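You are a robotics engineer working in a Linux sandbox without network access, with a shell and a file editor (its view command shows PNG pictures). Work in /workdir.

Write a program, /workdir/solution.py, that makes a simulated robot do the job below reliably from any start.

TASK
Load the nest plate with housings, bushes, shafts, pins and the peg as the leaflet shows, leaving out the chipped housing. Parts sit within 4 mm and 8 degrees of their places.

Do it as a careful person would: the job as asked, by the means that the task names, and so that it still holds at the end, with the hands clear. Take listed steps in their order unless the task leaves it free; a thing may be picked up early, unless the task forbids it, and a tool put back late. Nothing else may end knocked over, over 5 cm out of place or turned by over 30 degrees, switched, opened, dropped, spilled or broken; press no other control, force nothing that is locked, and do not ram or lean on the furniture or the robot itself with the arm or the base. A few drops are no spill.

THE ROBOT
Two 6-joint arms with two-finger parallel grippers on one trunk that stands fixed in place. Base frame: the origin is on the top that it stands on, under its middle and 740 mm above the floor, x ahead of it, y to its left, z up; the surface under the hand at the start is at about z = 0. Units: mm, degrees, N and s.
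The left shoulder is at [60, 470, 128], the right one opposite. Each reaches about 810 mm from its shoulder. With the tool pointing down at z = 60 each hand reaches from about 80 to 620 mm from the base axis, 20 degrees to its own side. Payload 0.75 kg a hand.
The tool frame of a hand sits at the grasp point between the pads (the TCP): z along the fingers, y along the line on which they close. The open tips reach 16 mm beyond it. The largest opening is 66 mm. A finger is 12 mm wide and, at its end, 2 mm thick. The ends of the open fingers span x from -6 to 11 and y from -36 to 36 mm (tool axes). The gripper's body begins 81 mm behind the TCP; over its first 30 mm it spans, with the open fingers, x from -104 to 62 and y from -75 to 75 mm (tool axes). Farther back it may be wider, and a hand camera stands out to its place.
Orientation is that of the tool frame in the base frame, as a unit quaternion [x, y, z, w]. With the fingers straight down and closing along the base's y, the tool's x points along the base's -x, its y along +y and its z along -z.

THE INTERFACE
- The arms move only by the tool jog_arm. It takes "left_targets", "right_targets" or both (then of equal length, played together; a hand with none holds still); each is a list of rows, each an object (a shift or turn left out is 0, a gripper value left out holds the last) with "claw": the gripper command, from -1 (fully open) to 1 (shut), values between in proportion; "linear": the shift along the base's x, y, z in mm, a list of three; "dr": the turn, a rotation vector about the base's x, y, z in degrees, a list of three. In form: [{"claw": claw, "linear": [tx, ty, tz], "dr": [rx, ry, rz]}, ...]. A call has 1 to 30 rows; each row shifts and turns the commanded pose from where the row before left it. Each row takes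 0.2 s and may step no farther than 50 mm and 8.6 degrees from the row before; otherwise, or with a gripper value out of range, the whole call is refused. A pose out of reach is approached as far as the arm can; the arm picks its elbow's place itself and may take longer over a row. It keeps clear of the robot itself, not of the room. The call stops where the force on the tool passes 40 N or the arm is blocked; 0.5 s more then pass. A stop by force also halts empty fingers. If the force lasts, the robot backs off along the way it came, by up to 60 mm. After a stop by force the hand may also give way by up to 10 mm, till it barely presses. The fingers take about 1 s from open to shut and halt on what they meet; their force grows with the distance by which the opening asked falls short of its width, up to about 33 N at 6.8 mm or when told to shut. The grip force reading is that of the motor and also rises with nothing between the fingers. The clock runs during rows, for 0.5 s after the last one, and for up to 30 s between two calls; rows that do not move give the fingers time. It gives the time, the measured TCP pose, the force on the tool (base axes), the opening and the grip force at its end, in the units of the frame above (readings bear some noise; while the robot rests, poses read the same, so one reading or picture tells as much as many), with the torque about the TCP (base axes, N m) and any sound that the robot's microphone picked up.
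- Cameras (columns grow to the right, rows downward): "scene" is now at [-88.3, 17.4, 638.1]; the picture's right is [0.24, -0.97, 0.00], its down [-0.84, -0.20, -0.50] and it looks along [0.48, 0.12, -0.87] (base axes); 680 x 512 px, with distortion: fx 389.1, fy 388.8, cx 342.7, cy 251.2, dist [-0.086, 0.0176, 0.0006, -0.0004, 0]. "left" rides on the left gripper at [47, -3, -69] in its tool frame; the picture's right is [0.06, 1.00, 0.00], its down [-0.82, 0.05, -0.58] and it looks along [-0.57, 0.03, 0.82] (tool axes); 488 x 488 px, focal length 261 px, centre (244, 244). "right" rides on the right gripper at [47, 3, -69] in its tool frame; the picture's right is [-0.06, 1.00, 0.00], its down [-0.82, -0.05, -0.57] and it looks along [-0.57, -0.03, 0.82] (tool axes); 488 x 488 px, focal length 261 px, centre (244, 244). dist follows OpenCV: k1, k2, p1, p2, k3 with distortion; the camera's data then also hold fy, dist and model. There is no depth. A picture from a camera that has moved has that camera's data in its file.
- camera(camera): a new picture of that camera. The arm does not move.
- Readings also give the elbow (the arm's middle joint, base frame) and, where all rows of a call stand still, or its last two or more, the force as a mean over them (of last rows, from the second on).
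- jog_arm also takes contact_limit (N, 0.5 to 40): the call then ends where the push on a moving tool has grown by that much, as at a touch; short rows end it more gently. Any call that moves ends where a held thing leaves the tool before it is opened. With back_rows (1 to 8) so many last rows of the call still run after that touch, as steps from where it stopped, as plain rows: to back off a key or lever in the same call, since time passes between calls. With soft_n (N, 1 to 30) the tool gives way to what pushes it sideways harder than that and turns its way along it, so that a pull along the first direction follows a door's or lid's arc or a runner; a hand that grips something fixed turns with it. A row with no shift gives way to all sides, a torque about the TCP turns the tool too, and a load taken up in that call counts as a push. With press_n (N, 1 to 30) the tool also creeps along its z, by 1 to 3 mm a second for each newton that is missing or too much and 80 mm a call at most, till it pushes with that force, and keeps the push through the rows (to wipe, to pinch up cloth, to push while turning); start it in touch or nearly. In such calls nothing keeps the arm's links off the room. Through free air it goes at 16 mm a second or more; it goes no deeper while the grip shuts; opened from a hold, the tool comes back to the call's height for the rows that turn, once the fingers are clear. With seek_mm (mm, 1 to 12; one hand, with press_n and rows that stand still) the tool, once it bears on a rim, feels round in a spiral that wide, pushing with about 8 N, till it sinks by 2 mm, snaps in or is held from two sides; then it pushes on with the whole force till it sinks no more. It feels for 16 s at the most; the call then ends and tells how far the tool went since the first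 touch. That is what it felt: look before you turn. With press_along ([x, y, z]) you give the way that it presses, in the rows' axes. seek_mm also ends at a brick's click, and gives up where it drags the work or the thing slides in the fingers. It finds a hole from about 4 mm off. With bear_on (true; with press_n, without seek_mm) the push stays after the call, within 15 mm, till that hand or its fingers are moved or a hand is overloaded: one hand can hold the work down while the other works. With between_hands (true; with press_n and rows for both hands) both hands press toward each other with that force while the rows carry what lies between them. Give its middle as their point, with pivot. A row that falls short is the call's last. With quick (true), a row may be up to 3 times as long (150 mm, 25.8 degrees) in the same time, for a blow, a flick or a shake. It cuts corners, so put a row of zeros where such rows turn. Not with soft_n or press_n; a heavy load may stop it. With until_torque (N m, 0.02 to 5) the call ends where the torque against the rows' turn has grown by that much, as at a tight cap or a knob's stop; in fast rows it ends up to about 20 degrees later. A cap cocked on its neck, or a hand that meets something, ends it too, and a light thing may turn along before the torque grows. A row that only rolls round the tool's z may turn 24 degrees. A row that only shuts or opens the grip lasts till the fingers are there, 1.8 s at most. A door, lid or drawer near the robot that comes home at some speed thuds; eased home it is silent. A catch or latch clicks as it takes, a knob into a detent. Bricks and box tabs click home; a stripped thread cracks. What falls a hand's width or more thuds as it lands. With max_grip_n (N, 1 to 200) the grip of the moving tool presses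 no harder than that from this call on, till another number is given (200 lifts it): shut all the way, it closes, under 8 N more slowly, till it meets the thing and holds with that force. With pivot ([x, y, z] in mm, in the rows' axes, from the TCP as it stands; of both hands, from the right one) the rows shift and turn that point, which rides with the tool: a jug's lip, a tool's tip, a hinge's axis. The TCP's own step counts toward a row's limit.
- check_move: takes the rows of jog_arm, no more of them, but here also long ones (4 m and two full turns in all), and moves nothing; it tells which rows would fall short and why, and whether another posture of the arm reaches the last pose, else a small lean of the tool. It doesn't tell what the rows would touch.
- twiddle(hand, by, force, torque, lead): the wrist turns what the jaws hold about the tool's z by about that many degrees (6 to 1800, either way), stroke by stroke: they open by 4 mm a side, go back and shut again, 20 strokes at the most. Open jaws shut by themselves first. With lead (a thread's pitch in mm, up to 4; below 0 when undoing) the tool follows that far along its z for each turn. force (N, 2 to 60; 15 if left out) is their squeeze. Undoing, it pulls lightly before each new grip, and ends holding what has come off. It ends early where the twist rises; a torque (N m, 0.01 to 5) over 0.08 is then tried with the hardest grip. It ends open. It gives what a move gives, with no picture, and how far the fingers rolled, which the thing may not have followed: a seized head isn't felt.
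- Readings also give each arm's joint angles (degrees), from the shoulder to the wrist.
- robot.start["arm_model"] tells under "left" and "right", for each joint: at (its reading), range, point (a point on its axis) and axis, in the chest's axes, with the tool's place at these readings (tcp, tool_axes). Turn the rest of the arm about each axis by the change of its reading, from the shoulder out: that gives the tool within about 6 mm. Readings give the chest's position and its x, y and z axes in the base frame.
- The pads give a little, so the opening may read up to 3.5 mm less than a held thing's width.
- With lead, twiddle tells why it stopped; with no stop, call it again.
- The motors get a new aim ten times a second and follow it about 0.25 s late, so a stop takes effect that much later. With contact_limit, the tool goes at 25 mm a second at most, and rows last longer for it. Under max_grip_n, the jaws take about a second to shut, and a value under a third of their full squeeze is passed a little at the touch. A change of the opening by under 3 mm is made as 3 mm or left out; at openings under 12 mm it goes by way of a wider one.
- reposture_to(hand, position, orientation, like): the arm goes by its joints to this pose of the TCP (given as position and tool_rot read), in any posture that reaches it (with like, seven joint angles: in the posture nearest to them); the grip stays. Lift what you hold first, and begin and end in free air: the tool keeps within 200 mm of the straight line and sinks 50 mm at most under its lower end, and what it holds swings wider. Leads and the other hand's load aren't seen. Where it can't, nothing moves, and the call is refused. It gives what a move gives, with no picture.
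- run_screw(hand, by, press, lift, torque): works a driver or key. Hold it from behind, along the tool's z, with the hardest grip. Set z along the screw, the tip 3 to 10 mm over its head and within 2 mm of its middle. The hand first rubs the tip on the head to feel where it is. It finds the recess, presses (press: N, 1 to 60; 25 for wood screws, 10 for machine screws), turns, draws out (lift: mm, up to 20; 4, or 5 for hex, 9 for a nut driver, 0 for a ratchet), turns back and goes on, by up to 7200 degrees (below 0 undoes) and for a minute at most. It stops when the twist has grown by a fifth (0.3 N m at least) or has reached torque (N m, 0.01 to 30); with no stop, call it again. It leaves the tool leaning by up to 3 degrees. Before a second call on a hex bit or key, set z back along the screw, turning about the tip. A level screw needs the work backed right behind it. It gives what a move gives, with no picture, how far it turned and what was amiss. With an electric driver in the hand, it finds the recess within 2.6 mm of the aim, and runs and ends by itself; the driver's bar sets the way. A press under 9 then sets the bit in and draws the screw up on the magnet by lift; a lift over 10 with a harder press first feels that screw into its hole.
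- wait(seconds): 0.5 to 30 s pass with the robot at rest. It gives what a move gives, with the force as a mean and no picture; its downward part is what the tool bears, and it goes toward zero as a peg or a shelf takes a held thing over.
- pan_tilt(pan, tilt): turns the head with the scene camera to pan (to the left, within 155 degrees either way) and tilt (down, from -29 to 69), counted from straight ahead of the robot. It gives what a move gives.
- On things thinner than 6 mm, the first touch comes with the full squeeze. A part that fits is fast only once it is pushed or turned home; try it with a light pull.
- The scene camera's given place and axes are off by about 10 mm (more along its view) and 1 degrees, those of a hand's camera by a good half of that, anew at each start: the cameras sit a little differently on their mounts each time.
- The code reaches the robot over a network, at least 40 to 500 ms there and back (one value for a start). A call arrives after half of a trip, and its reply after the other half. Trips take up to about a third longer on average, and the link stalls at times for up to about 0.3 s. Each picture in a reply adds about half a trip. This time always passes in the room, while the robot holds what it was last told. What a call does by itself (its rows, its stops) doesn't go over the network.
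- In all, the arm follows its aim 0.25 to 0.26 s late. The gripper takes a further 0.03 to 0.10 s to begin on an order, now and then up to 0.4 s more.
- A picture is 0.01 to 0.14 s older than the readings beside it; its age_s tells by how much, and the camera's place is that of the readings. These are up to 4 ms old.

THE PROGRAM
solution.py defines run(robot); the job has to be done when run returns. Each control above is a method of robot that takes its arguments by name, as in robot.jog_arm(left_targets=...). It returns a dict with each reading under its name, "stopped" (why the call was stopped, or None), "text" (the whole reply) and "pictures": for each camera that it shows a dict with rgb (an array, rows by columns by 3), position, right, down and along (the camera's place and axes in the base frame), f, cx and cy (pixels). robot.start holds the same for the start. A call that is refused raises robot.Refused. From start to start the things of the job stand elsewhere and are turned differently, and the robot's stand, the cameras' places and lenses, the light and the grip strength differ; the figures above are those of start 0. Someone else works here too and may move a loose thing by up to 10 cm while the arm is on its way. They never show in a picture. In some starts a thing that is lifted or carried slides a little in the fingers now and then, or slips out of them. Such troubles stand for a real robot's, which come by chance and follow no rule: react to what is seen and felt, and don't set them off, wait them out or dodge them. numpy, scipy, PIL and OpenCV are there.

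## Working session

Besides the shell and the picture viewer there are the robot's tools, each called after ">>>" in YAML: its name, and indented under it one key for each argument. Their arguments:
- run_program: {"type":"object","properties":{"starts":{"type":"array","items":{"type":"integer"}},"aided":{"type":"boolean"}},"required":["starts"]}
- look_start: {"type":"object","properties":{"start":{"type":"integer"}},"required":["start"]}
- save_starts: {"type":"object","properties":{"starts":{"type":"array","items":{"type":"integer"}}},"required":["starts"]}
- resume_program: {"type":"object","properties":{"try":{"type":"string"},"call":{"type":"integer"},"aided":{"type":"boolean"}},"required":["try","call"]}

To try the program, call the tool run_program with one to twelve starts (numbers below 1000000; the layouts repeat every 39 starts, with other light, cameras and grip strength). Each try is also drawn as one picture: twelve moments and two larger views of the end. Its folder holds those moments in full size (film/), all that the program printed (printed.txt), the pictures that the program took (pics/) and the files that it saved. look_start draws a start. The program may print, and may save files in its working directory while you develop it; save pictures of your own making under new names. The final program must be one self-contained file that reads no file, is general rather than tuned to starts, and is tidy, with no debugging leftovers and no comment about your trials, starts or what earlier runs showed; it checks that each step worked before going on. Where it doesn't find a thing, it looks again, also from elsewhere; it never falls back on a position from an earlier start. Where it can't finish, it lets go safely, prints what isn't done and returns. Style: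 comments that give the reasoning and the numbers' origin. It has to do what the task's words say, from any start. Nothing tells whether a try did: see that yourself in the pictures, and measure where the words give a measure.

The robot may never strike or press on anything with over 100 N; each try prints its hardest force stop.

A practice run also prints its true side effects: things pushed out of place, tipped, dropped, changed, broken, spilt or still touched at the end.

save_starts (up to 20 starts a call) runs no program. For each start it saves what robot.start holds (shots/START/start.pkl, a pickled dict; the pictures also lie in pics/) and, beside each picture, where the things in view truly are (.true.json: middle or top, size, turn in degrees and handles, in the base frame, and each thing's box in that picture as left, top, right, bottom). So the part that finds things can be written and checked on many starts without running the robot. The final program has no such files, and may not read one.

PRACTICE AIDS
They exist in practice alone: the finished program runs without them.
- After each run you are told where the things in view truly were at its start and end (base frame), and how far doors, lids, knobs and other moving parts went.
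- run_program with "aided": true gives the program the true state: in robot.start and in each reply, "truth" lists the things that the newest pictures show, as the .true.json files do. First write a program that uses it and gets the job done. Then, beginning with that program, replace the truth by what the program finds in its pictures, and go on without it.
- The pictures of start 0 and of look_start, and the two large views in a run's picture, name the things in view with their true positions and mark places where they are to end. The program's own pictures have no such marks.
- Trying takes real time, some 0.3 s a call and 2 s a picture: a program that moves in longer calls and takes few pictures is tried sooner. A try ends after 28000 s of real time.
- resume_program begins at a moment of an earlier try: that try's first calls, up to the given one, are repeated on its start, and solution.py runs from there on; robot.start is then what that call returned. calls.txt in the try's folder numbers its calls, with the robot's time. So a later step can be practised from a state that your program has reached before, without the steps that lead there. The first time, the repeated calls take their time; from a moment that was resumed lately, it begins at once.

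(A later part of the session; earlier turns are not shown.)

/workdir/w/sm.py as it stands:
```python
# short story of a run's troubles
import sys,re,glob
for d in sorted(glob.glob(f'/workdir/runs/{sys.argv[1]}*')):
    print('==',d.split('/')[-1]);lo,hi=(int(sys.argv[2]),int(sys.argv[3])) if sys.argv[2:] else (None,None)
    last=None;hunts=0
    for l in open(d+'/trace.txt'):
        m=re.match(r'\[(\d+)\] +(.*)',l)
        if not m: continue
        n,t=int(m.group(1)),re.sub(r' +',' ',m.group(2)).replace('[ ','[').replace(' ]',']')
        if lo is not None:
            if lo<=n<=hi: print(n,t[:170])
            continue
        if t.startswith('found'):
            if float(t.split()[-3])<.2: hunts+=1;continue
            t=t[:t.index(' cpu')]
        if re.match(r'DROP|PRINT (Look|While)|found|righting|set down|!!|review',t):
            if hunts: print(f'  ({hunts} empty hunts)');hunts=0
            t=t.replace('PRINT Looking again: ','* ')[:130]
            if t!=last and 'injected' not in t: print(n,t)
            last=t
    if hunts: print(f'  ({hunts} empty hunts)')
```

>>> run_program:
  starts: [118,77,112,80,96,117,81,82,83,86,87,88]
  aided: true

```text
start 118: the program ran to its end; ended at 1246 s after 687 calls; force stops 0; side effects: none; picture: runs/020_start118/film.png
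truly, at the start (base frame, mm): printed housing middle [215.0, 155.0, 10.0], turned 143.0 degrees; printed housing middle [115.0, 281.0, 12.0], turned 36.0 degrees; flanged bush middle [639.0, -284.0, 11.0], turned -65.0 degrees; steel shaft middle [259.0, -273.0, 38.0], turned -97.0 degrees; thick pin middle [608.0, -425.0, 29.0], turned -121.0 degrees; printed housing middle [235.0, 465.0, 10.0], turned 11.0 degrees; printed housing middle [326.0, 334.0, 12.0], turned -112.0 degrees; flanged bush middle [514.0, -98.0, 11.0], turned -152.0 degrees; steel shaft middle [252.0, -329.0, 38.0], turned -97.0 degrees; thick pin middle [660.0, -196.0, 29.0], turned 168.0 degrees; printed housing middle [297.0, 204.0, 10.0], turned -97.0 degrees; flanged bush middle [366.0, -502.0, 11.0], turned 9.0 degrees; steel shaft middle [245.0, -384.0, 38.0], turned -97.0 degrees; thick pin middle [531.0, -291.0, 29.0], turned -113.0 degrees; ready peg middle [452.0, -272.0, 17.0], turned 162.0 degrees; chipped housing middle [445.0, 195.0, 10.0], turned -100.0 degrees
truly, at the end (base frame, mm): 
[687] The plate is loaded.

start 77: the program ran to its end; ended at 876 s after 459 calls; force stops 0; side effects: none; picture: runs/020_start77/film.png
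truly, at the start (base frame, mm): printed housing middle [35.0, 292.0, 10.0], turned 71.0 degrees; printed housing middle [345.0, 371.0, 12.0], turned -42.0 degrees; flanged bush middle [450.0, -137.0, 11.0], turned 53.0 degrees; steel shaft middle [243.0, -250.0, 38.0], turned -89.0 degrees; thick pin middle [27.0, -296.0, 29.0], turned 87.0 degrees; printed housing middle [463.0, 133.0, 10.0], turned 112.0 degrees; printed housing middle [419.0, 464.0, 12.0], turned -170.0 degrees; flanged bush middle [254.0, -448.0, 11.0], turned 109.0 degrees; steel shaft middle [244.0, -306.0, 38.0], turned -89.0 degrees; thick pin middle [143.0, 12.0, 29.0], turned 54.0 degrees; printed housing middle [452.0, 372.0, 10.0], turned -126.0 degrees; printed housing middle [203.0, 445.0, 12.0], turned -114.0 degrees; flanged bush middle [130.0, -122.0, 11.0], turned -106.0 degrees; steel shaft middle [244.0, -362.0, 38.0], turned -89.0 degrees; thick pin middle [148.0, -212.0, 29.0], turned 12.0 degrees; ready peg middle [547.0, -331.0, 17.0], turned -32.0 degrees
truly, at the end (base frame, mm): printed housing middle [232.0, 28.0, 24.0], turned 90.0 degrees; printed housing middle [232.0, -59.0, 26.0], turned -90.0 degrees; flanged bush middle [233.0, 27.0, 31.0], turned 55.0 degrees; steel shaft middle [233.0, 28.0, 47.0], turned -59.0 degrees; thick pin middle [232.0, -59.0, 43.0], turned 59.0 degrees; printed housing middle [319.0, -59.0, 24.0], turned 90.0 degrees; printed housing middle [233.0, 111.0, 26.0], turned 90.0 degrees; flanged bush middle [319.0, -59.0, 31.0], turned 154.0 degrees; steel shaft middle [319.0, 114.0, 47.0], turned -73.0 degrees; thick pin middle [232.0, 112.0, 43.0], turned 70.0 degrees; printed housing middle [319.0, 113.0, 24.0], turned -90.0 degrees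; printed housing middle [318.0, 26.0, 26.0], turned -90.0 degrees; flanged bush middle [319.0, 113.0, 31.0], turned -75.0 degrees; steel shaft middle [319.0, -59.0, 47.0], turned -70.0 degrees; thick pin middle [319.0, 27.0, 43.0], turned -3.0 degrees; ready peg middle [318.0, -132.0, 35.0], turned 44.0 degrees
[459] The plate is loaded.

start 112: the program ran to its end; ended at 1010 s after 563 calls; force stops 0; side effects: none; picture: runs/020_start112/film.png
truly, at the start (base frame, mm): printed housing middle [324.0, 513.0, 10.0], turned 106.0 degrees; printed housing middle [353.0, 172.0, 12.0], turned 84.0 degrees; flanged bush middle [422.0, -277.0, 11.0], turned 177.0 degrees; steel shaft middle [293.0, -281.0, 38.0], turned -91.0 degrees; thick pin middle [180.0, -173.0, 29.0], turned -12.0 degrees; printed housing middle [181.0, 151.0, 10.0], turned -24.0 degrees; printed housing middle [511.0, -90.0, 12.0], turned 9.0 degrees; flanged bush middle [527.0, -220.0, 11.0], turned 29.0 degrees; steel shaft middle [291.0, -337.0, 38.0], turned -91.0 degrees; thick pin middle [205.0, -433.0, 29.0], turned 118.0 degrees; printed housing middle [591.0, 372.0, 10.0], turned -84.0 degrees; printed housing middle [202.0, 266.0, 12.0], turned -155.0 degrees; flanged bush middle [92.0, -331.0, 11.0], turned 93.0 degrees; steel shaft middle [290.0, -393.0, 38.0], turned -91.0 degrees; thick pin middle [205.0, -325.0, 29.0], turned 151.0 degrees; ready peg middle [423.0, -461.0, 17.0], turned 133.0 degrees
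truly, at the end (base frame, mm): printed housing middle [367.0, 63.0, 24.0], turned 90.0 degrees; printed housing middle [369.0, -23.0, 26.0], turned 90.0 degrees; flanged bush middle [284.0, -22.0, 31.0], turned 177.0 degrees; steel shaft middle [367.0, 64.0, 47.0], turned -78.0 degrees; thick pin middle [283.0, 61.0, 43.0], turned -12.0 degrees; printed housing middle [283.0, -22.0, 24.0], turned -90.0 degrees; printed housing middle [282.0, -107.0, 26.0], turned 90.0 degrees; flanged bush middle [367.0, 64.0, 31.0], turned 59.0 degrees; steel shaft middle [366.0, -110.0, 47.0], turned -91.0 degrees; thick pin middle [282.0, -107.0, 43.0], turned 134.0 degrees; printed housing middle [367.0, -109.0, 24.0], turned -90.0 degrees; printed housing middle [283.0, 61.0, 26.0], turned -90.0 degrees; flanged bush middle [366.0, -110.0, 31.0], turned 61.0 degrees; steel shaft middle [284.0, -22.0, 47.0], turned -46.0 degrees; thick pin middle [369.0, -23.0, 43.0], turned 164.0 degrees; ready peg middle [368.0, -182.0, 35.0], turned 179.0 degrees
[563] The plate is loaded.

start 80: the program ran to its end; ended at 1049 s after 611 calls; force stops 0; side effects: none; picture: runs/020_start80/film.png
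truly, at the start (base frame, mm): printed housing middle [381.0, 569.0, 10.0], turned 88.0 degrees; printed housing middle [208.0, 476.0, 12.0], turned -28.0 degrees; flanged bush middle [390.0, 183.0, 11.0], turned 82.0 degrees; steel shaft middle [268.0, -84.0, 38.0], turned -99.0 degrees; thick pin middle [319.0, 0.0, 29.0], turned -10.0 degrees; printed housing middle [297.0, 448.0, 12.0], turned 86.0 degrees; flanged bush middle [516.0, -69.0, 11.0], turned 110.0 degrees; steel shaft middle [259.0, -140.0, 38.0], turned -99.0 degrees; thick pin middle [107.0, -163.0, 29.0], turned 25.0 degrees; printed housing middle [491.0, 502.0, 10.0], turned 166.0 degrees; printed housing middle [450.0, 699.0, 12.0], turned 20.0 degrees; flanged bush middle [445.0, -17.0, 11.0], turned 109.0 degrees; steel shaft middle [250.0, -195.0, 38.0], turned -99.0 degrees; thick pin middle [379.0, -103.0, 29.0], turned -135.0 degrees; ready peg middle [182.0, -19.0, 17.0], turned -153.0 degrees; leaflet middle [541.0, 237.0, 133.0], turned -91.0 degrees
truly, at the end (base frame, mm): printed housing middle [231.0, 228.0, 24.0], turned 90.0 degrees; printed housing middle [317.0, 228.0, 26.0], turned -90.0 degrees; flanged bush middle [231.0, 229.0, 31.0], turned -156.0 degrees; steel shaft middle [231.0, 229.0, 47.0], turned -85.0 degrees; thick pin middle [318.0, 227.0, 43.0], turned 34.0 degrees; printed housing middle [317.0, 143.0, 24.0], turned -90.0 degrees; printed housing middle [233.0, 313.0, 26.0], turned 90.0 degrees; flanged bush middle [316.0, 143.0, 31.0], turned 125.0 degrees; steel shaft middle [320.0, 313.0, 47.0], turned -57.0 degrees; thick pin middle [233.0, 313.0, 43.0], turned 71.0 degrees; printed housing middle [319.0, 313.0, 24.0], turned -90.0 degrees; printed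 housing middle [233.0, 143.0, 26.0], turned -90.0 degrees; flanged bush middle [320.0, 313.0, 31.0], turned -44.0 degrees; steel shaft middle [317.0, 143.0, 47.0], turned -100.0 degrees; thick pin middle [234.0, 143.0, 43.0], turned -105.0 degrees; ready peg middle [318.0, 68.0, 35.0], turned -108.0 degrees
[611] The plate is loaded.

start 96: the program ran to its end; ended at 1698 s after 806 calls; force stops 0; side effects: none; picture: runs/020_start96/film.png
truly, at the start (base frame, mm): printed housing middle [71.0, 118.0, 10.0], turned -24.0 degrees; printed housing middle [207.0, 319.0, 12.0], turned -92.0 degrees; flanged bush middle [506.0, -373.0, 11.0], turned 20.0 degrees; steel shaft middle [240.0, -267.0, 38.0], turned -90.0 degrees; thick pin middle [71.0, -162.0, 29.0], turned -152.0 degrees; printed housing middle [231.0, 451.0, 10.0], turned -86.0 degrees; printed housing middle [445.0, 451.0, 12.0], turned 81.0 degrees; flanged bush middle [378.0, -198.0, 11.0], turned 35.0 degrees; steel shaft middle [240.0, -323.0, 38.0], turned -90.0 degrees; thick pin middle [289.0, -192.0, 29.0], turned -91.0 degrees; printed housing middle [353.0, 393.0, 10.0], turned 177.0 degrees; printed housing middle [412.0, 129.0, 12.0], turned 135.0 degrees; flanged bush middle [113.0, -245.0, 11.0], turned -178.0 degrees; steel shaft middle [240.0, -379.0, 38.0], turned -90.0 degrees; thick pin middle [164.0, -56.0, 29.0], turned -138.0 degrees; ready peg middle [555.0, -198.0, 17.0], turned -146.0 degrees
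truly, at the end (base frame, mm): printed housing middle [319.0, 161.0, 24.0], turned 90.0 degrees; printed housing middle [231.0, 161.0, 26.0], turned -90.0 degrees; flanged bush middle [317.0, -9.0, 31.0], turned 67.0 degrees; steel shaft middle [234.0, 77.0, 47.0], turned -52.0 degrees; thick pin middle [234.0, -8.0, 43.0], turned -166.0 degrees; printed housing middle [317.0, -9.0, 24.0], turned -90.0 degrees; printed housing middle [318.0, 77.0, 26.0], turned 90.0 degrees; flanged bush middle [318.0, 161.0, 31.0], turned 150.0 degrees; steel shaft middle [317.0, -8.0, 47.0], turned -73.0 degrees; thick pin middle [318.0, 77.0, 43.0], turned -131.0 degrees; printed housing middle [233.0, 77.0, 24.0], turned 90.0 degrees; printed housing middle [233.0, -8.0, 26.0], turned 90.0 degrees; flanged bush middle [234.0, 77.0, 31.0], turned 180.0 degrees; steel shaft middle [318.0, 161.0, 47.0], turned -20.0 degrees; thick pin middle [232.0, 161.0, 43.0], turned 163.0 degrees; ready peg middle [318.0, -82.0, 35.0], turned 79.0 degrees
[806] The plate is loaded.

start 117: the program ran to its end; ended at 1158 s after 635 calls; force stops 0; side effects: none; picture: runs/020_start117/film.png
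truly, at the start (base frame, mm): printed housing middle [150.0, 164.0, 10.0], turned -85.0 degrees; printed housing middle [142.0, 308.0, 12.0], turned -177.0 degrees; flanged bush middle [398.0, -336.0, 11.0], turned -54.0 degrees; steel shaft middle [280.0, -134.0, 38.0], turned -88.0 degrees; thick pin middle [143.0, -186.0, 29.0], turned 103.0 degrees; printed housing middle [217.0, 497.0, 10.0], turned -12.0 degrees; printed housing middle [297.0, 577.0, 12.0], turned -9.0 degrees; flanged bush middle [515.0, 100.0, 11.0], turned 11.0 degrees; steel shaft middle [282.0, -190.0, 38.0], turned -88.0 degrees; thick pin middle [468.0, -8.0, 29.0], turned -134.0 degrees; printed housing middle [422.0, 501.0, 10.0], turned 55.0 degrees; printed housing middle [484.0, 201.0, 12.0], turned -175.0 degrees; flanged bush middle [373.0, -58.0, 11.0], turned 105.0 degrees; steel shaft middle [284.0, -246.0, 38.0], turned -88.0 degrees; thick pin middle [431.0, 45.0, 29.0], turned -13.0 degrees; ready peg middle [192.0, -57.0, 17.0], turned 63.0 degrees
truly, at the end (base frame, mm): printed housing middle [369.0, 93.0, 24.0], turned -90.0 degrees; printed housing middle [368.0, 177.0, 26.0], turned -89.0 degrees; flanged bush middle [370.0, 93.0, 31.0], turned 4.0 degrees; steel shaft middle [366.0, 263.0, 47.0], turned -40.0 degrees; thick pin middle [283.0, 94.0, 43.0], turned 136.0 degrees; printed housing middle [367.0, 263.0, 24.0], turned -90.0 degrees; printed housing middle [283.0, 93.0, 26.0], turned -90.0 degrees; flanged bush middle [282.0, 179.0, 31.0], turned 22.0 degrees; steel shaft middle [282.0, 179.0, 47.0], turned -41.0 degrees; thick pin middle [281.0, 262.0, 43.0], turned -135.0 degrees; printed housing middle [282.0, 178.0, 24.0], turned -90.0 degrees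; printed housing middle [281.0, 262.0, 26.0], turned 90.0 degrees; flanged bush middle [366.0, 263.0, 31.0], turned 135.0 degrees; steel shaft middle [370.0, 93.0, 47.0], turned 116.0 degrees; thick pin middle [369.0, 177.0, 43.0], turned -57.0 degrees; ready peg middle [368.0, 18.0, 35.0], turned 78.0 degrees
[635] The plate is loaded.

start 81: the program ran to its end; ended at 1588 s after 726 calls; force stops 0; side effects: none; picture: runs/020_start81/film.png
truly, at the start (base frame, mm): printed housing middle [469.0, 387.0, 10.0], turned -98.0 degrees; printed housing middle [231.0, 326.0, 12.0], turned 50.0 degrees; flanged bush middle [465.0, 44.0, 11.0], turned -46.0 degrees; steel shaft middle [294.0, -195.0, 38.0], turned -83.0 degrees; thick pin middle [163.0, 57.0, 29.0], turned -107.0 degrees; printed housing middle [471.0, 179.0, 10.0], turned 173.0 degrees; printed housing middle [124.0, 289.0, 12.0], turned -150.0 degrees; flanged bush middle [162.0, -348.0, 11.0], turned 133.0 degrees; steel shaft middle [301.0, -250.0, 38.0], turned -83.0 degrees; thick pin middle [449.0, -113.0, 29.0], turned -117.0 degrees; printed housing middle [85.0, 157.0, 10.0], turned 84.0 degrees; printed housing middle [351.0, 342.0, 12.0], turned 172.0 degrees; flanged bush middle [551.0, -302.0, 11.0], turned -73.0 degrees; steel shaft middle [308.0, -306.0, 38.0], turned -83.0 degrees; thick pin middle [218.0, -248.0, 29.0], turned 68.0 degrees; ready peg middle [132.0, -186.0, 17.0], turned -5.0 degrees
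truly, at the end (base frame, mm): printed housing middle [369.0, 161.0, 24.0], turned -90.0 degrees; printed housing middle [368.0, 76.0, 26.0], turned 90.0 degrees; flanged bush middle [368.0, 161.0, 31.0], turned -46.0 degrees; steel shaft middle [283.0, 78.0, 47.0], turned -64.0 degrees; thick pin middle [282.0, 162.0, 43.0], turned -78.0 degrees; printed housing middle [368.0, -8.0, 24.0], turned 89.0 degrees; printed housing middle [282.0, 162.0, 26.0], turned -90.0 degrees; flanged bush middle [283.0, 77.0, 31.0], turned -133.0 degrees; steel shaft middle [368.0, 161.0, 47.0], turned 156.0 degrees; thick pin middle [283.0, -10.0, 43.0], turned -72.0 degrees; printed housing middle [282.0, 78.0, 24.0], turned 90.0 degrees; printed housing middle [283.0, -9.0, 26.0], turned 90.0 degrees; flanged bush middle [369.0, -9.0, 31.0], turned -27.0 degrees; steel shaft middle [369.0, -9.0, 47.0], turned -52.0 degrees; thick pin middle [368.0, 76.0, 43.0], turned -177.0 degrees; ready peg middle [368.0, -82.0, 35.0], turned -34.0 degrees
[726] The plate is loaded.

start 82: the program ran to its end; ended at 1290 s after 729 calls; force stops 0; side effects: none; picture: runs/020_start82/film.png
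truly, at the start (base frame, mm): printed housing middle [491.0, 321.0, 10.0], turned -47.0 degrees; printed housing middle [238.0, 331.0, 12.0], turned 22.0 degrees; flanged bush middle [61.0, -74.0, 11.0], turned 122.0 degrees; steel shaft middle [256.0, -298.0, 38.0], turned -94.0 degrees; thick pin middle [382.0, -373.0, 29.0], turned -33.0 degrees; printed housing middle [95.0, 51.0, 10.0], turned 114.0 degrees; printed housing middle [1.0, 223.0, 12.0], turned 16.0 degrees; flanged bush middle [158.0, -167.0, 11.0], turned -78.0 degrees; steel shaft middle [252.0, -353.0, 38.0], turned -94.0 degrees; thick pin middle [318.0, -489.0, 29.0], turned 136.0 degrees; printed housing middle [113.0, 195.0, 10.0], turned 11.0 degrees; printed housing middle [396.0, 347.0, 12.0], turned 152.0 degrees; flanged bush middle [349.0, -211.0, 11.0], turned 39.0 degrees; steel shaft middle [247.0, -409.0, 38.0], turned -94.0 degrees; thick pin middle [414.0, -44.0, 29.0], turned 137.0 degrees; ready peg middle [459.0, -236.0, 17.0], turned -102.0 degrees
truly, at the end (base frame, mm): printed housing middle [233.0, 26.0, 24.0], turned -90.0 degrees; printed housing middle [231.0, 111.0, 26.0], turned -90.0 degrees; flanged bush middle [233.0, 25.0, 31.0], turned -118.0 degrees; steel shaft middle [319.0, 113.0, 47.0], turned 32.0 degrees; thick pin middle [234.0, -58.0, 43.0], turned 43.0 degrees; printed housing middle [319.0, -57.0, 24.0], turned 90.0 degrees; printed housing middle [319.0, 28.0, 26.0], turned 90.0 degrees; flanged bush middle [319.0, -56.0, 31.0], turned -65.0 degrees; steel shaft middle [319.0, -56.0, 47.0], turned -49.0 degrees; thick pin middle [320.0, 29.0, 43.0], turned -149.0 degrees; printed housing middle [319.0, 113.0, 24.0], turned 90.0 degrees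; printed housing middle [233.0, -58.0, 26.0], turned 90.0 degrees; flanged bush middle [319.0, 113.0, 31.0], turned 49.0 degrees; steel shaft middle [233.0, 25.0, 47.0], turned -18.0 degrees; thick pin middle [231.0, 111.0, 43.0], turned 168.0 degrees; ready peg middle [318.0, -132.0, 35.0], turned -100.0 degrees
[729] The plate is loaded.

start 83: the program ran to its end; ended at 902 s after 432 calls; force stops 0; side effects: none; picture: runs/020_start83/film.png
truly, at the start (base frame, mm): printed housing middle [323.0, 174.0, 10.0], turned 76.0 degrees; printed housing middle [555.0, 332.0, 12.0], turned -47.0 degrees; flanged bush middle [283.0, -259.0, 11.0], turned -12.0 degrees; steel shaft middle [295.0, -361.0, 38.0], turned -94.0 degrees; thick pin middle [377.0, -279.0, 29.0], turned -155.0 degrees; printed housing middle [415.0, 346.0, 10.0], turned -165.0 degrees; printed housing middle [327.0, 445.0, 12.0], turned 62.0 degrees; flanged bush middle [524.0, -502.0, 11.0], turned 10.0 degrees; steel shaft middle [291.0, -417.0, 38.0], turned -94.0 degrees; thick pin middle [98.0, -291.0, 29.0], turned -80.0 degrees; printed housing middle [208.0, 431.0, 10.0], turned -83.0 degrees; printed housing middle [137.0, 269.0, 12.0], turned -112.0 degrees; flanged bush middle [494.0, -240.0, 11.0], turned -17.0 degrees; steel shaft middle [287.0, -472.0, 38.0], turned -94.0 degrees; thick pin middle [657.0, -393.0, 29.0], turned -150.0 degrees; ready peg middle [453.0, 19.0, 17.0], turned 43.0 degrees
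truly, at the end (base frame, mm): printed housing middle [369.0, -108.0, 24.0], turned 90.0 degrees; printed housing middle [283.0, -108.0, 26.0], turned -90.0 degrees; flanged bush middle [369.0, -109.0, 31.0], turned -66.0 degrees; steel shaft middle [295.0, -361.0, 38.0], turned -94.0 degrees; thick pin middle [377.0, -279.0, 29.0], turned -155.0 degrees; printed housing middle [283.0, -22.0, 24.0], turned 90.0 degrees; printed housing middle [283.0, 61.0, 26.0], turned -90.0 degrees; flanged bush middle [283.0, -23.0, 31.0], turned 71.0 degrees; steel shaft middle [291.0, -417.0, 38.0], turned -94.0 degrees; thick pin middle [98.0, -291.0, 29.0], turned -80.0 degrees; printed housing middle [369.0, 63.0, 24.0], turned -90.0 degrees; printed housing middle [368.0, -23.0, 26.0], turned -90.0 degrees; flanged bush middle [369.0, 63.0, 31.0], turned 14.0 degrees; steel shaft middle [321.0, -326.0, 8.0], turned 86.0 degrees; thick pin middle [657.0, -393.0, 29.0], turned -150.0 degrees; ready peg middle [453.0, 19.0, 17.0], turned 43.0 degrees
[432] Not done: no shaft is seated in A1.
[432] Not done: no shaft is seated in A3.
[432] Not done: no shaft is seated in B2.
[432] Not done: no pin is seated in A2.
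[432] Not done: no pin is seated in B1.
[432] Not done: no pin is seated in B3.
[432] Not done: no peg is seated in READY.

start 86: the program ran to its end; ended at 1401 s after 703 calls; force stops 0; side effects: none; picture: runs/020_start86/film.png
truly, at the start (base frame, mm): printed housing middle [96.0, 97.0, 10.0], turned -179.0 degrees; printed housing middle [142.0, 613.0, 12.0], turned 97.0 degrees; flanged bush middle [105.0, -41.0, 11.0], turned 45.0 degrees; steel shaft middle [198.0, -149.0, 38.0], turned -89.0 degrees; thick pin middle [536.0, -74.0, 29.0], turned -101.0 degrees; printed housing middle [285.0, 505.0, 10.0], turned 26.0 degrees; printed housing middle [566.0, 526.0, 12.0], turned -31.0 degrees; flanged bush middle [174.0, -42.0, 11.0], turned 109.0 degrees; steel shaft middle [200.0, -205.0, 38.0], turned -89.0 degrees; thick pin middle [362.0, -225.0, 29.0], turned 18.0 degrees; printed housing middle [194.0, 384.0, 10.0], turned 133.0 degrees; printed housing middle [59.0, 245.0, 12.0], turned -142.0 degrees; flanged bush middle [316.0, -359.0, 11.0], turned -163.0 degrees; steel shaft middle [201.0, -261.0, 38.0], turned -89.0 degrees; thick pin middle [441.0, -252.0, 29.0], turned 101.0 degrees; ready peg middle [446.0, 117.0, 17.0], turned 126.0 degrees
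truly, at the end (base frame, mm): 
[703] The plate is loaded.

start 87: the program ran to its end; ended at 926 s after 467 calls; force stops 0; side effects: none; picture: runs/020_start87/film.png
truly, at the start (base frame, mm): printed housing middle [210.0, 387.0, 10.0], turned -125.0 degrees; printed housing middle [228.0, 532.0, 12.0], turned 70.0 degrees; flanged bush middle [194.0, -357.0, 11.0], turned -45.0 degrees; steel shaft middle [212.0, -159.0, 38.0], turned -88.0 degrees; thick pin middle [79.0, -141.0, 29.0], turned -96.0 degrees; printed housing middle [356.0, 503.0, 10.0], turned -92.0 degrees; printed housing middle [369.0, 615.0, 12.0], turned -15.0 degrees; flanged bush middle [131.0, 40.0, 11.0], turned 144.0 degrees; steel shaft middle [214.0, -215.0, 38.0], turned -88.0 degrees; thick pin middle [404.0, -128.0, 29.0], turned -107.0 degrees; printed housing middle [460.0, 487.0, 10.0], turned 163.0 degrees; printed housing middle [410.0, 60.0, 12.0], turned -27.0 degrees; flanged bush middle [138.0, -78.0, 11.0], turned -34.0 degrees; steel shaft middle [216.0, -271.0, 38.0], turned -88.0 degrees; thick pin middle [360.0, -388.0, 29.0], turned 124.0 degrees; ready peg middle [340.0, -141.0, 17.0], turned -18.0 degrees
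truly, at the end (base frame, mm): printed housing middle [317.0, 213.0, 24.0], turned -90.0 degrees; printed housing middle [231.0, 41.0, 26.0], turned -90.0 degrees; flanged bush middle [158.0, -390.0, 11.0], turned -45.0 degrees; steel shaft middle [212.0, -159.0, 38.0], turned -88.0 degrees; thick pin middle [79.0, -141.0, 29.0], turned -96.0 degrees; printed housing middle [318.0, 42.0, 24.0], turned -90.0 degrees; printed housing middle [319.0, 127.0, 26.0], turned -90.0 degrees; flanged bush middle [232.0, 126.0, 31.0], turned 82.0 degrees; steel shaft middle [214.0, -215.0, 38.0], turned -88.0 degrees; thick pin middle [404.0, -128.0, 29.0], turned -107.0 degrees; printed housing middle [231.0, 126.0, 24.0], turned 90.0 degrees; printed housing middle [232.0, 211.0, 26.0], turned -91.0 degrees; flanged bush middle [317.0, 213.0, 31.0], turned 4.0 degrees; steel shaft middle [216.0, -271.0, 38.0], turned -88.0 degrees; thick pin middle [360.0, -388.0, 29.0], turned 124.0 degrees; ready peg middle [340.0, -141.0, 17.0], turned -18.0 degrees
[467] Not done: no bush is seated in A3.
[467] Not done: no shaft is seated in A1.
[467] Not done: no shaft is seated in A3.
[467] Not done: no shaft is seated in B2.
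[467] Not done: no pin is seated in A2.
[467] Not done: no pin is seated in B1.
[467] Not done: no pin is seated in B3.
[467] Not done: no peg is seated in READY.

start 88: the program ran to its end; ended at 1254 s after 611 calls; force stops 0; side effects: none; picture: runs/020_start88/film.png
truly, at the start (base frame, mm): printed housing middle [267.0, 373.0, 10.0], turned 166.0 degrees; printed housing middle [317.0, 521.0, 12.0], turned -110.0 degrees; flanged bush middle [460.0, 95.0, 11.0], turned -51.0 degrees; steel shaft middle [294.0, -152.0, 38.0], turned -65.0 degrees; thick pin middle [189.0, 111.0, 29.0], turned -153.0 degrees; printed housing middle [595.0, 507.0, 10.0], turned 11.0 degrees; printed housing middle [398.0, 535.0, 12.0], turned -1.0 degrees; flanged bush middle [167.0, -192.0, 11.0], turned 161.0 degrees; steel shaft middle [317.0, -202.0, 38.0], turned -65.0 degrees; thick pin middle [508.0, -349.0, 29.0], turned 144.0 degrees; printed housing middle [499.0, 552.0, 10.0], turned 63.0 degrees; printed housing middle [568.0, 424.0, 12.0], turned 26.0 degrees; flanged bush middle [624.0, -149.0, 11.0], turned -28.0 degrees; steel shaft middle [341.0, -253.0, 38.0], turned -65.0 degrees; thick pin middle [201.0, -98.0, 29.0], turned -73.0 degrees; ready peg middle [559.0, -180.0, 17.0], turned 41.0 degrees
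truly, at the end (base frame, mm): 
[611] The plate is loaded.
```

```bash
cd /workdir && python3 w/sm.py 020
```

```text
== 020_start112
36 * a chipped housing stays where it is.
70 DROP green housing [591.1 376.4 95.] 0.00
78 found [581. 373.3 10.] lean 0.00 0.92
85 review 3
90 * a green housing has gone from under the hand.
97 found [655.1 353.2 10.] lean 0.00 0.95
103 found [654.5 354.1 10.] lean 0.00 0.96
110 review 3
174 DROP blue housing [281.8 62.4 44.6] 0.00
189 review 3
240 * a bush may be standing on its head.
246 found [424.9 -274.4 11.] lean 0.00 0.90
352 DROP shaft [337.6 -269.5 92.] 0.00
360 found [312.4 -366.6 53.7] lean 0.03 0.90
366 found [312. -365.7 53.1] lean 0.37 0.98
372 review 3
437 !! jog_arm None ["right hand out of reach, approached as far as the arm can: row 2 (row 2: the arm would meet the robot's body; sh
473 DROP pin [373.8 -21.4 52.3] 0.00
487 review 3
== 020_start117
57 * a chipped housing stays where it is.
111 DROP blue housing [303.8 574. 89.8] 0.00
119 found [296.6 571.7 11.5] lean 0.00 0.88
126 review 3
204 DROP bush [507.8 91.8 76.7] 0.00
212 found [540.4 131.4 10.1] lean 178.08 0.95
218 found [540.5 131.2 10.9] lean 178.39 0.97
224 review 3
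224 righting bush 0.80 left [585.7 -35.4 19.3 44.9 50.8] [284.1 -16.7 20.3 76.7 -40.]
241 set down [-1.7 -0.1 -15.4] 90.68 0.28
247 found [326.9 391.2 14.2] lean 70.86 0.98
247 righting bush 2.37 left [273. -19.5 21.5 -108.4 -30.9] [485.1 -3.7 27.9 -101.3 40.]
265 set down [-1.9 -2.8 -1.4] 0.60 0.75
359 DROP shaft [276.7 -261. 90.] 0.00
367 found [277. -233.6 33.] lean 63.01 0.89
374 review 3
380 righting shaft 2.48 right [328.9 48.9 44.5 44.7 -13.] [438.7 27.1 48.3 -117.1 50.]
399 set down [-0. 1.2 1.3] 0.04 0.71
467 set down [-2.1 -6.7 3.2] 0.02 0.98
526 DROP pin [140.2 -191.5 76.2] 0.00
534 found [147.1 -193.1 28.5] lean 0.00 0.76
541 review 3
== 020_start118
202 * a bush has gone from under the hand.
209 found [481.5 -14.4 11.] lean 0.00 0.94
215 found [479.6 -18.6 18.7] lean 138.21 0.70
221 review 3
221 * no hand can get at a bush.
227 found [481.4 -14.8 11.] lean 0.00 0.95
285 DROP shaft [321.7 -188.6 90.5] 0.00
  (1 empty hunts)
299 review 3
  (2 empty hunts)
331 found [33.9 -274.4 7.5] lean 89.22 0.87
337 found [34.6 -273.7 7.8] lean 90.16 0.83
337 righting shaft 2.64 right [212.3 96.9 15.2 -6.7 -39.8] [404.2 82.2 47.4 127.8 50.]
354 set down [0.2 -0.2 0.2] 0.24 0.71
440 * a pin is not where it was.
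  (1 empty hunts)
  (1 empty hunts)
537 set down [1.3 -0.8 -0.7] 0.45 0.89
567 * a peg may be standing on its head.
573 found [457. -265.9 16.1] lean 179.68 1.00
573 righting peg 2.82 right [451.5 28.1 15.5 53.1 -40.] [462.2 25.8 19.3 -100.8 50.]
583 DROP peg [467.7 -249.4 104.1] 0.00
591 found [449.5 -88.9 7.9] lean 90.78 0.83
597 found [450.8 -92.5 9.7] lean 92.17 1.00
603 review 3
610 righting peg 0.54 right [539.3 44.1 19.6 -5.7 2.2] [498.2 30.6 20.9 74.4 0.]
628 set down [-1.4 2.2 -9.] 90.47 0.00
634 found [487.8 -212.8 9.5] lean 92.37 0.99
634 righting peg 0.01 right [496.1 29.7 19.4 75.7 52.4] [383. 23.3 28.3 6.7 -40.]
651 set down [0.3 -0.3 0.5] 0.20 1.00
679 review 3
== 020_start77
57 * a chipped housing stays where it is.
196 * a bush may be standing on its head.
202 found [447.4 -138.5 11.] lean 0.00 0.90
267 DROP shaft [316.5 -61.7 53.7] 0.00
281 review 3
417 * a peg may be standing on its head.
423 found [544.2 -332.8 17.] lean 0.00 1.00
451 review 3
== 020_start80
58 * a green housing does not seem to sit in A3.
65 found [320.8 145.4 26.] lean 4.15 0.84
65 review 0
88 * a chipped housing stays where it is.
129 !! jog_arm None ['left hand out of reach, approached as far as the arm can: row 19 (row 19: joint 5 at its end (1 is at the should
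131 !! jog_arm None ['left hand out of reach, approached as far as the arm can: row 4 (row 4: joint 5 at its end (1 is at the shoulder
131 * the left arm fell short of its goal.
133 !! jog_arm None ['left hand out of reach, approached as far as the arm can: row 1 (row 1: joint 5 at its end (1 is at the shoulder
135 * the left arm fell short of its goal.
137 !! jog_arm None ['left hand out of reach, approached as far as the arm can: row 1 (row 1: joint 5 at its end (1 is at the shoulder
139 !! jog_arm None ['left hand out of reach, approached as far as the arm can: row 2 (row 2: joint 5 at its end (1 is at the shoulder
139 * the left arm fell short of its goal.
141 !! jog_arm None ['left hand out of reach, approached as far as the arm can: row 1 (row 1: joint 5 at its end (1 is at the shoulder
143 * the left arm fell short of its goal.
145 !! jog_arm None ['left hand out of reach, approached as far as the arm can: row 2 (row 2: joint 5 at its end (1 is at the shoulder
147 !! jog_arm None ['left hand out of reach, approached as far as the arm can: row 1 (row 1: joint 5 at its end (1 is at the shoulder
147 * the left arm fell short of its goal.
149 !! jog_arm None ['left hand out of reach, approached as far as the arm can: row 2 (row 2: joint 5 at its end (1 is at the shoulder
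306 DROP bush [449.1 -22.7 95.6] 0.00
314 found [462. -38.8 14.5] lean 72.22 0.95
321 review 3
321 righting bush 0.02 right [583.8 45.5 20. -109.8 -42.2] [439.1 32. 28.1 -2. 30.]
339 set down [0.8 0.1 -0.6] 0.35 0.74
357 set down [0.3 0.1 -0.6] 0.13 0.74
421 DROP shaft [339.1 9.5 93.8] 0.00
429 found [289.4 -100.1 52.7] lean 0.27 0.99
436 found [287.8 -99.2 52.3] lean 0.08 0.93
443 review 3
575 * a peg may be standing on its head.
581 found [184.3 -22.1 17.] lean 0.00 1.00
610 review 3
== 020_start81
36 * a chipped housing stays where it is.
63 * a green housing has gone from under the hand.
70 found [545. 381.4 10.] lean 0.00 0.85
76 found [544.9 380.9 10.] lean 0.00 0.93
83 review 3
256 !! jog_arm None ["right hand out of reach, approached as far as the arm can: row 5 (row 5: the arm would meet the robot's body; sh
258 !! jog_arm None ["right hand out of reach, approached as far as the arm can: row 4 (row 4: the arm would meet the robot's body; sh
259 !! jog_arm None ["right hand out of reach, approached as far as the arm can: row 3 (row 3: the arm would meet the robot's body; sh
261 * the fingers missed a bush.
269 found [152.7 -347.8 11.] lean 0.00 0.89
277 review 3
302 set down [0.5 1. -1.2] 0.09 0.86
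311 !! jog_arm stopped in row 6 (left hand): the held thing left the tool; the commanded pose is now the measured one []
311 * stopped in row 6 (left hand): the held thing left the tool.
319 found [140.8 -12.6 11.] lean 0.00 0.95
325 review 3
392 DROP shaft [185.4 -164.5 89.4] 0.00
400 found [211.4 -140.5 5.9] lean 90.47 0.75
407 review 3
407 righting shaft 2.66 right [373.7 66.7 14.9 38.8 -39.5] [371.9 70.8 47.5 -130.8 50.]
426 set down [-0.5 -0.1 -0.3] 0.18 0.71
518 DROP pin [286.1 -3.2 68.3] 0.00
526 found [430.1 -43.7 22.1] lean 90.48 0.29
  (1 empty hunts)
539 review 3
  (2 empty hunts)
572 found [336.2 -141.1 24.3] lean 90.31 0.29
578 found [442.9 -113.8 17.7] lean 71.09 0.22
  (2 empty hunts)
599 found [561. 228.5 13.4] lean 85.37 0.38
605 found [560.8 229.4 13.2] lean 82.31 0.26
612 found [10.7 -229.1 12.3] lean 80.30 0.52
618 found [7.3 -225.2 11.9] lean 92.31 0.46
618 righting pin 2.66 right [262.2 103.9 14.7 32.2 -42.3] [416.9 81.9 42.4 128.1 50.]
635 set down [1.9 1.2 1.2] 0.24 0.72
719 review 3
== 020_start82
36 * a chipped housing stays where it is.
167 DROP blue housing [227.1 -60.2 95.1] 0.00
176 found [264.7 -35.7 28.5] lean 1.22 0.84
182 found [264.1 -35.8 28.2] lean 0.83 0.80
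188 review 3
246 !! jog_arm stopped in row 7 (right hand): the held thing left the tool; the commanded pose is now the measured one []
246 * stopped in row 7 (right hand): the held thing left the tool.
254 found [315.8 -154.7 31.2] lean 73.11 0.77
260 found [316.3 -154.3 32.1] lean 72.40 0.90
266 review 3
266 righting bush 2.34 right [395.2 49.6 42.3 -140.4 -22.4] [419.2 37.6 28. -127.6 50.]
284 set down [1.2 0.9 1.] 0.29 0.34
290 found [389.7 -215.5 11.] lean 0.00 0.91
301 DROP bush [227.7 28.6 93.5] 0.00
309 found [238.7 19.2 44.3] lean 1.49 0.71
315 review 3
426 DROP shaft [232.3 -102.5 93.] 0.00
434 found [326.9 -228.9 6.7] lean 90.65 0.70
440 found [326.7 -227.5 6.9] lean 90.08 0.97
446 review 3
453 righting shaft 2.30 right [344.4 46.7 14.3 118.4 -39.9] [433.5 39.6 64.4 -114.6 50.]
473 set down [0.3 0.9 2.] 0.18 0.97
510 DROP pin [374.7 -375.2 73.2] 0.00
518 found [377.2 -369.8 28.5] lean 0.00 0.73
524 review 3
621 DROP peg [313.8 -133.1 60.7] 0.00
629 found [425.5 -271.1 10.3] lean 89.25 0.97
635 found [426. -269.6 9.4] lean 91.13 0.92
641 review 3
648 righting peg 0.02 right [420.2 27.7 22.2 -67.2 -30.] [382.3 8. 24. 7. -30.]
667 set down [0. 0. -11.] 93.13 0.00
673 found [418.2 -420.2 8.8] lean 90.89 0.98
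673 righting peg 2.43 right [361.1 5.3 13.9 -90.9 -40.9] [400.4 2.7 33.4 -137.7 50.]
690 set down [2.5 1.1 1.5] 0.20 1.00
721 review 3
== 020_start83
36 * a chipped housing stays where it is.
110 * a blue housing has gone from under the hand.
117 found [409.3 440.7 11.5] lean 0.00 0.88
123 found [408.2 440.5 11.5] lean 0.00 0.93
130 review 3
201 * a bush may be standing on its head.
207 found [279.1 -258.6 11.] lean 0.00 0.90
241 DROP bush [278.4 -258.4 92.] 0.00
249 found [276.3 -256.8 11.] lean 0.00 0.91
255 review 3
331 DROP shaft [344.4 -135.5 90.8] 0.00
  (1 empty hunts)
345 review 3
365 found [316.3 -326.2 6.5] lean 89.55 0.82
371 found [316.2 -324.8 6.5] lean 88.90 0.83
371 * no hand can get at a shaft.
377 found [316.6 -324.9 5.8] lean 89.62 0.85
377 * no hand can get at a shaft.
383 found [316.5 -325.4 6.8] lean 88.88 0.79
383 * no hand can get at a shaft.
389 found [316.7 -324.9 5.7] lean 89.88 0.80
389 * no hand can get at a shaft.
395 found [316.4 -325.1 6.5] lean 88.98 0.75
395 * no hand can get at a shaft.
401 found [316.5 -324.9 5.9] lean 89.76 0.84
401 * no hand can get at a shaft.
407 found [316.8 -325. 5.8] lean 89.68 0.83
407 * no hand can get at a shaft.
413 found [316.4 -325.1 6.1] lean 89.38 0.85
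413 * no hand can get at a shaft.
419 found [316.5 -325.1 6.] lean 89.60 0.84
419 * no hand can get at a shaft.
425 found [316.6 -325.1 5.7] lean 90.18 0.84
425 * no hand can get at a shaft.
431 found [316.5 -325.1 6.] lean 89.75 0.79
== 020_start86
57 * a chipped housing stays where it is.
61 * a green housing has gone from under the hand.
68 found [290.7 588.7 10.] lean 0.00 0.94
74 found [289.9 588.5 10.] lean 0.00 0.88
81 review 3
163 DROP blue housing [350.9 268.1 94.4] 0.00
171 found [362.6 357.3 13.] lean 6.95 0.90
177 found [361.8 357.2 12.8] lean 6.96 0.91
184 review 3
277 * a bush does not seem to sit in A1.
284 found [316.9 261.6 38.8] lean 30.32 0.68
290 review 3
290 righting bush 0.01 left [340.2 -38.6 54.8 14.9 -10.3] [417.7 -27.4 29.7 -2.6 20.]
307 set down [0.6 0.4 0.7] 0.31 0.77
433 DROP shaft [200.6 -207.9 56.9] 0.00
441 found [201. -205.8 37.] lean 0.38 0.82
448 review 3
467 set down [0.5 -0.1 0.2] 0.08 0.98
516 * no hand can get at a pin.
522 found [535.3 -72.9 28.5] lean 0.00 0.49
528 found [535.8 -72. 28.5] lean 0.00 0.56
545 DROP pin [358.3 -228.3 91.9] 0.00
553 found [331.4 -235.6 19.4] lean 94.96 0.74
560 review 3
560 righting pin 2.32 right [370.2 39.5 22.5 -34.4 -45.] [414.3 47. 42.9 -122. 40.]
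578 set down [0.2 -0.8 1.3] 0.21 0.79
596 set down [0.5 0.3 -1.6] 0.41 0.80
639 set down [0.7 0.3 -0.6] 0.65 0.91
696 review 3
== 020_start87
48 !! jog_arm stopped in row 4 (left hand): the held thing left the tool; the commanded pose is now the measured one []
48 * stopped in row 4 (left hand): the held thing left the tool.
52 * a green housing slipped out of the fingers.
  (1 empty hunts)
59 review 0
63 * a green housing has gone from under the hand.
70 found [299.3 423.5 10.] lean 0.00 0.93
76 found [298.8 425. 10.] lean 0.00 0.92
76 review 0
78 * a chipped housing stays where it is.
121 found [225.9 124.6 23.7] lean 1.40 0.74
247 * a bush may be standing on its head.
253 found [124.5 41.3 11.] lean 0.00 0.89
288 !! jog_arm stopped in row 6 (left hand): the held thing left the tool; the commanded pose is now the measured one []
288 * stopped in row 6 (left hand): the held thing left the tool.
297 found [135.8 -80.7 11.] lean 0.00 0.81
304 review 3
336 !! jog_arm stopped in row 7 (right hand): the held thing left the tool; the commanded pose is now the measured one []
336 * stopped in row 7 (right hand): the held thing left the tool.
344 found [155.6 -392.5 11.] lean 164.78 0.33
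350 found [155.3 -391.6 14.9] lean 179.69 0.53
357 review 3
357 * no hand can get at a bush.
364 found [157.3 -390.7 13.3] lean 162.18 0.60
364 * no hand can get at a bush.
370 found [157. -391. 12.3] lean 161.87 0.52
376 found [156.5 -391.5 12.5] lean 158.28 0.48
376 * no hand can get at a bush.
382 found [156.9 -390.5 12.5] lean 157.70 0.50
388 found [154.9 -391.5 11.4] lean 179.04 0.44
388 * no hand can get at a bush.
394 found [156.4 -391.3 13.6] lean 161.08 0.47
400 found [156.7 -390.7 15.1] lean 160.01 0.50
400 * no hand can get at a bush.
406 found [157.1 -391.3 11.3] lean 160.46 0.51
412 found [157.1 -391.3 11.] lean 161.81 0.55
412 * no hand can get at a bush.
418 found [155.6 -391.2 15.5] lean 179.31 0.50
424 found [155.5 -391.4 15.9] lean 178.17 0.51
424 * no hand can get at a bush.
430 found [155.6 -390.6 12.7] lean 162.50 0.49
436 found [156.5 -391.1 12.6] lean 161.04 0.53
436 * no hand can get at a bush.
442 found [156.4 -391.2 13.9] lean 160.97 0.51
448 found [155.9 -390.5 12.5] lean 160.07 0.51
448 * no hand can get at a bush.
454 found [155.7 -390.6 12.4] lean 162.18 0.53
454 * no hand can get at a bush.
460 found [155.7 -390.6 11.5] lean 160.67 0.45
466 found [156.9 -390.4 13.6] lean 160.41 0.47
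466 * no hand can get at a bush.
== 020_start88
116 DROP blue housing [421.3 410.5 88.5] 0.00
124 found [406.2 483.1 11.5] lean 0.00 0.94
130 found [406.7 482.2 11.5] lean 0.00 0.90
137 review 3
283 * a shaft is not where it was.
358 set down [-0.5 0.2 0.2] 0.27 1.00
369 DROP shaft [168.9 5.3 91.5] 0.00
377 found [128. 19.9 9.] lean 90.22 0.93
383 found [128.5 19.8 8.4] lean 89.18 1.00
389 review 3
395 righting shaft 2.80 left [462.9 -79.8 15.6 57.7 -40.8] [424.4 -81. 47.4 -129. 50.]
413 set down [0.1 0.7 -0.4] 0.13 0.77
508 DROP pin [459.8 -137.9 95.4] 0.00
516 found [506.1 -219.7 8.9] lean 87.68 0.61
522 found [505.7 -217.9 10.5] lean 88.89 0.67
529 review 3
529 righting pin 2.60 right [501.3 28.5 15.6 -139.7 -41.1] [421.9 22.6 42.4 -127.6 50.]
547 set down [0.2 -0.4 -0.2] 0.20 0.77
604 review 3
== 020_start96
44 DROP green housing [224.8 454.1 92.2] 0.00
52 found [214.1 447.9 10.] lean 0.00 0.86
52 review 0
54 * a chipped housing stays where it is.
100 * a green housing has gone from under the hand.
107 found [276.4 476. 15.] lean 3.68 0.79
113 found [278.2 476.6 10.] lean 0.00 0.91
120 review 3
200 DROP blue housing [312.8 79. 29.9] 35.40
211 set down [0.1 -0.6 -1.5] 0.34 0.94
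218 review 3
301 set down [0.3 1.7 -0.1] 0.16 0.86
314 DROP bush [311.4 164.3 93.3] 0.00
322 found [288.3 133.5 29.5] lean 4.76 0.74
328 review 3
415 DROP shaft [239.6 -379.5 58.7] 0.00
423 found [241.9 -379. 36.5] lean 1.55 0.67
430 review 3
455 set down [-0.4 -0.1 1.4] 0.15 1.00
542 DROP pin [287.1 -191.4 93.7] 0.00
550 found [339.6 -133.3 9.7] lean 86.00 0.26
556 found [339.7 -130. 11.2] lean 88.84 0.78
563 review 3
569 righting pin 0.00 right [442.8 50.7 21.9 27.4 10.] [401.1 46.5 23.7 -1.5 10.]
588 set down [0.4 0.5 -10.6] 87.78 -0.01
594 found [333.3 -185. 9.6] lean 88.05 0.68
594 righting pin 2.50 right [394.9 44.2 14.5 -89. -42.] [418.9 40.9 42.4 -130.9 50.]
611 set down [0.4 0.3 0.3] 0.04 0.70
637 * a peg may be standing on its head.
643 found [554.4 -191.2 17.] lean 0.00 0.90
656 DROP peg [389.3 -295.7 43.3] 0.00
664 found [400.5 -290.8 9.7] lean 89.30 0.94
671 review 3
677 righting peg 2.56 right [401.1 27.5 15.3 -5.8 -39.3] [396.5 32.2 33.5 -137.2 50.]
688 !! jog_arm stopped in row 7 (right hand): the held thing left the tool; the commanded pose is now the measured one []
688 * stopped in row 7 (right hand): the held thing left the tool.
696 found [467.7 -255.3 16.6] lean 178.82 1.00
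702 found [467.2 -254.2 16.4] lean 179.51 0.99
709 review 3
715 righting peg 0.88 right [460.5 27.5 18.9 82.3 49.9] [382.9 29.5 14.3 75.5 -40.]
733 set down [-2.3 0.4 -11.7] 91.15 0.01
739 found [397.5 -283.7 9.5] lean 93.77 1.00
739 righting peg 2.58 right [381.8 26.5 13.7 -102. -43.8] [385.6 24.3 33.3 -129.3 50.]
757 set down [0.4 -0.6 -0.5] 0.23 0.13
763 found [408.7 -314.9 17.] lean 0.00 1.00
792 review 3
```

```bash
cd /workdir && ls runs/020_start118 runs/020_start118/film | head -50; tail -5 runs/020_start118/calls.txt; tail -5 runs/020_start117/calls.txt; cat w/cr.py; cat w/recs.py
```

```text
runs/020_start118:
calls.txt
film
film.png
hunts.pkl
pics
printed.txt
rec.pkl
solution.py
states.pkl
trace.txt

runs/020_start118/film:
00_0s.png
01_48s.png
02_89s.png
03_192s.png
04_298s.png
05_468s.png
06_579s.png
07_714s.png
08_795s.png
09_839s.png
10_1035s.png
11_1246s.png
683 1237.7 s jog_arm
684 1237.8 s camera
685 1241.2 s jog_arm
686 1241.3 s camera
687 1246.1 s jog_arm
631 1149.3 s jog_arm
632 1149.5 s camera
633 1153.0 s jog_arm
634 1153.1 s camera
635 1158.0 s jog_arm
# crops: python3 w/cr.py RUN:CALL:x,y,z[:half] ...   (CALL may be a-b for all views in that range)
exec(open('/workdir/w/recs.py').read())
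ims=[];lab=[];RR={}
for a in sys.argv[1:]:
    r,n,p,*h=a.split(':');R=RR.setdefault(r,None) or Rec(r);RR[r]=R
    lo,hi=(map(int,n.split('-')) if '-' in n else (int(n),)*2)
    for m in sorted(R.views):
        if lo<=m<=hi:
            v=R.view(m)
            im=crop(v,np.array(p.split(','),float),int(h[0]) if h else 90,320)[0] if p else cv2.resize(np.clip(v.rgb[::-1,::-1,::-1]*1.2,0,255).astype(np.uint8),(320,320),interpolation=cv2.INTER_AREA)
            ims.append(im);lab.append(f'{r[-2:]} {m}')
tile(ims,5,labels=lab)
exec(open('/workdir/w/dev.py').read())
class Rec:
    def __init__(s,name):
        s.dir=glob.glob(f'/workdir/runs/{name}*')[0]
        s.start,s.log,views=pickle.load(open(s.dir+'/rec.pkl','rb'))[:3]
        s.views={v[0]:v for v in views}
    def pic(s,n):
        p=list(s.log[n-1][2]['pictures'].values())[0]
        return dict(p,rgb=cv2.imdecode(p['rgb'],1))
    def view(s,n):
        _,side,frame,tool,w=s.views[n][:5]
        v=View(s.pic(n),frame);v.hide([placed(tool,b) for b in finger_bodies(w)]);v.tool=tool;v.side=side;v.width=w
        return v
def crop(v,centre,half=60,size=400,raw=False):
    u=v.project(np.array(centre,float)); 
    M=np.array([[size/2/half,0,size/2-u[0]*size/2/half],[0,size/2/half,size/2-u[1]*size/2/half]])
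    if v.rgb.shape[0]==v.rgb.shape[1]: M=np.array([[-1,0,size],[0,-1,size]])@np.vstack([M,[0,0,1]])
    im=cv2.warpAffine(np.clip(v.rgb[...,::-1]*1.2,0,255).astype(np.uint8),M,(size,size),flags=cv2.INTER_CUBIC)
    return im,M
def overlay(im,M,v,shape,frame,col=(0,0,255)):
    P,N,K=shape.edges(v,frame); uv=v.project(placed(frame,P)); ok=v.shows(uv)
    for u,o in zip(uv@M[:,:2].T+M[:,2],ok): cv2.circle(im,tuple(u.round().astype(int).tolist()),1,col if o else (255,255,0),-1)
    return im
KINDS={k.name:k for k in (GREEN,BLUE,BUSH,SHAFT,PIN,PEG,RACK,STAND)}
def restore(s):
    arms=[Arm(FakeRobot,side) for side in SHOULDERS]
    for a,d in zip(arms,s['arms']): vars(a).update(d)
    B=Bench(s['plate'],s['leaflet'],Obstacle(*s['wall']))
    for d in s['things']:
        t=Thing(KINDS[d['kind']],d['frame'],1,1);vars(t).update(d,kind=t.kind);B.things.append(t)
    return arms,B
```

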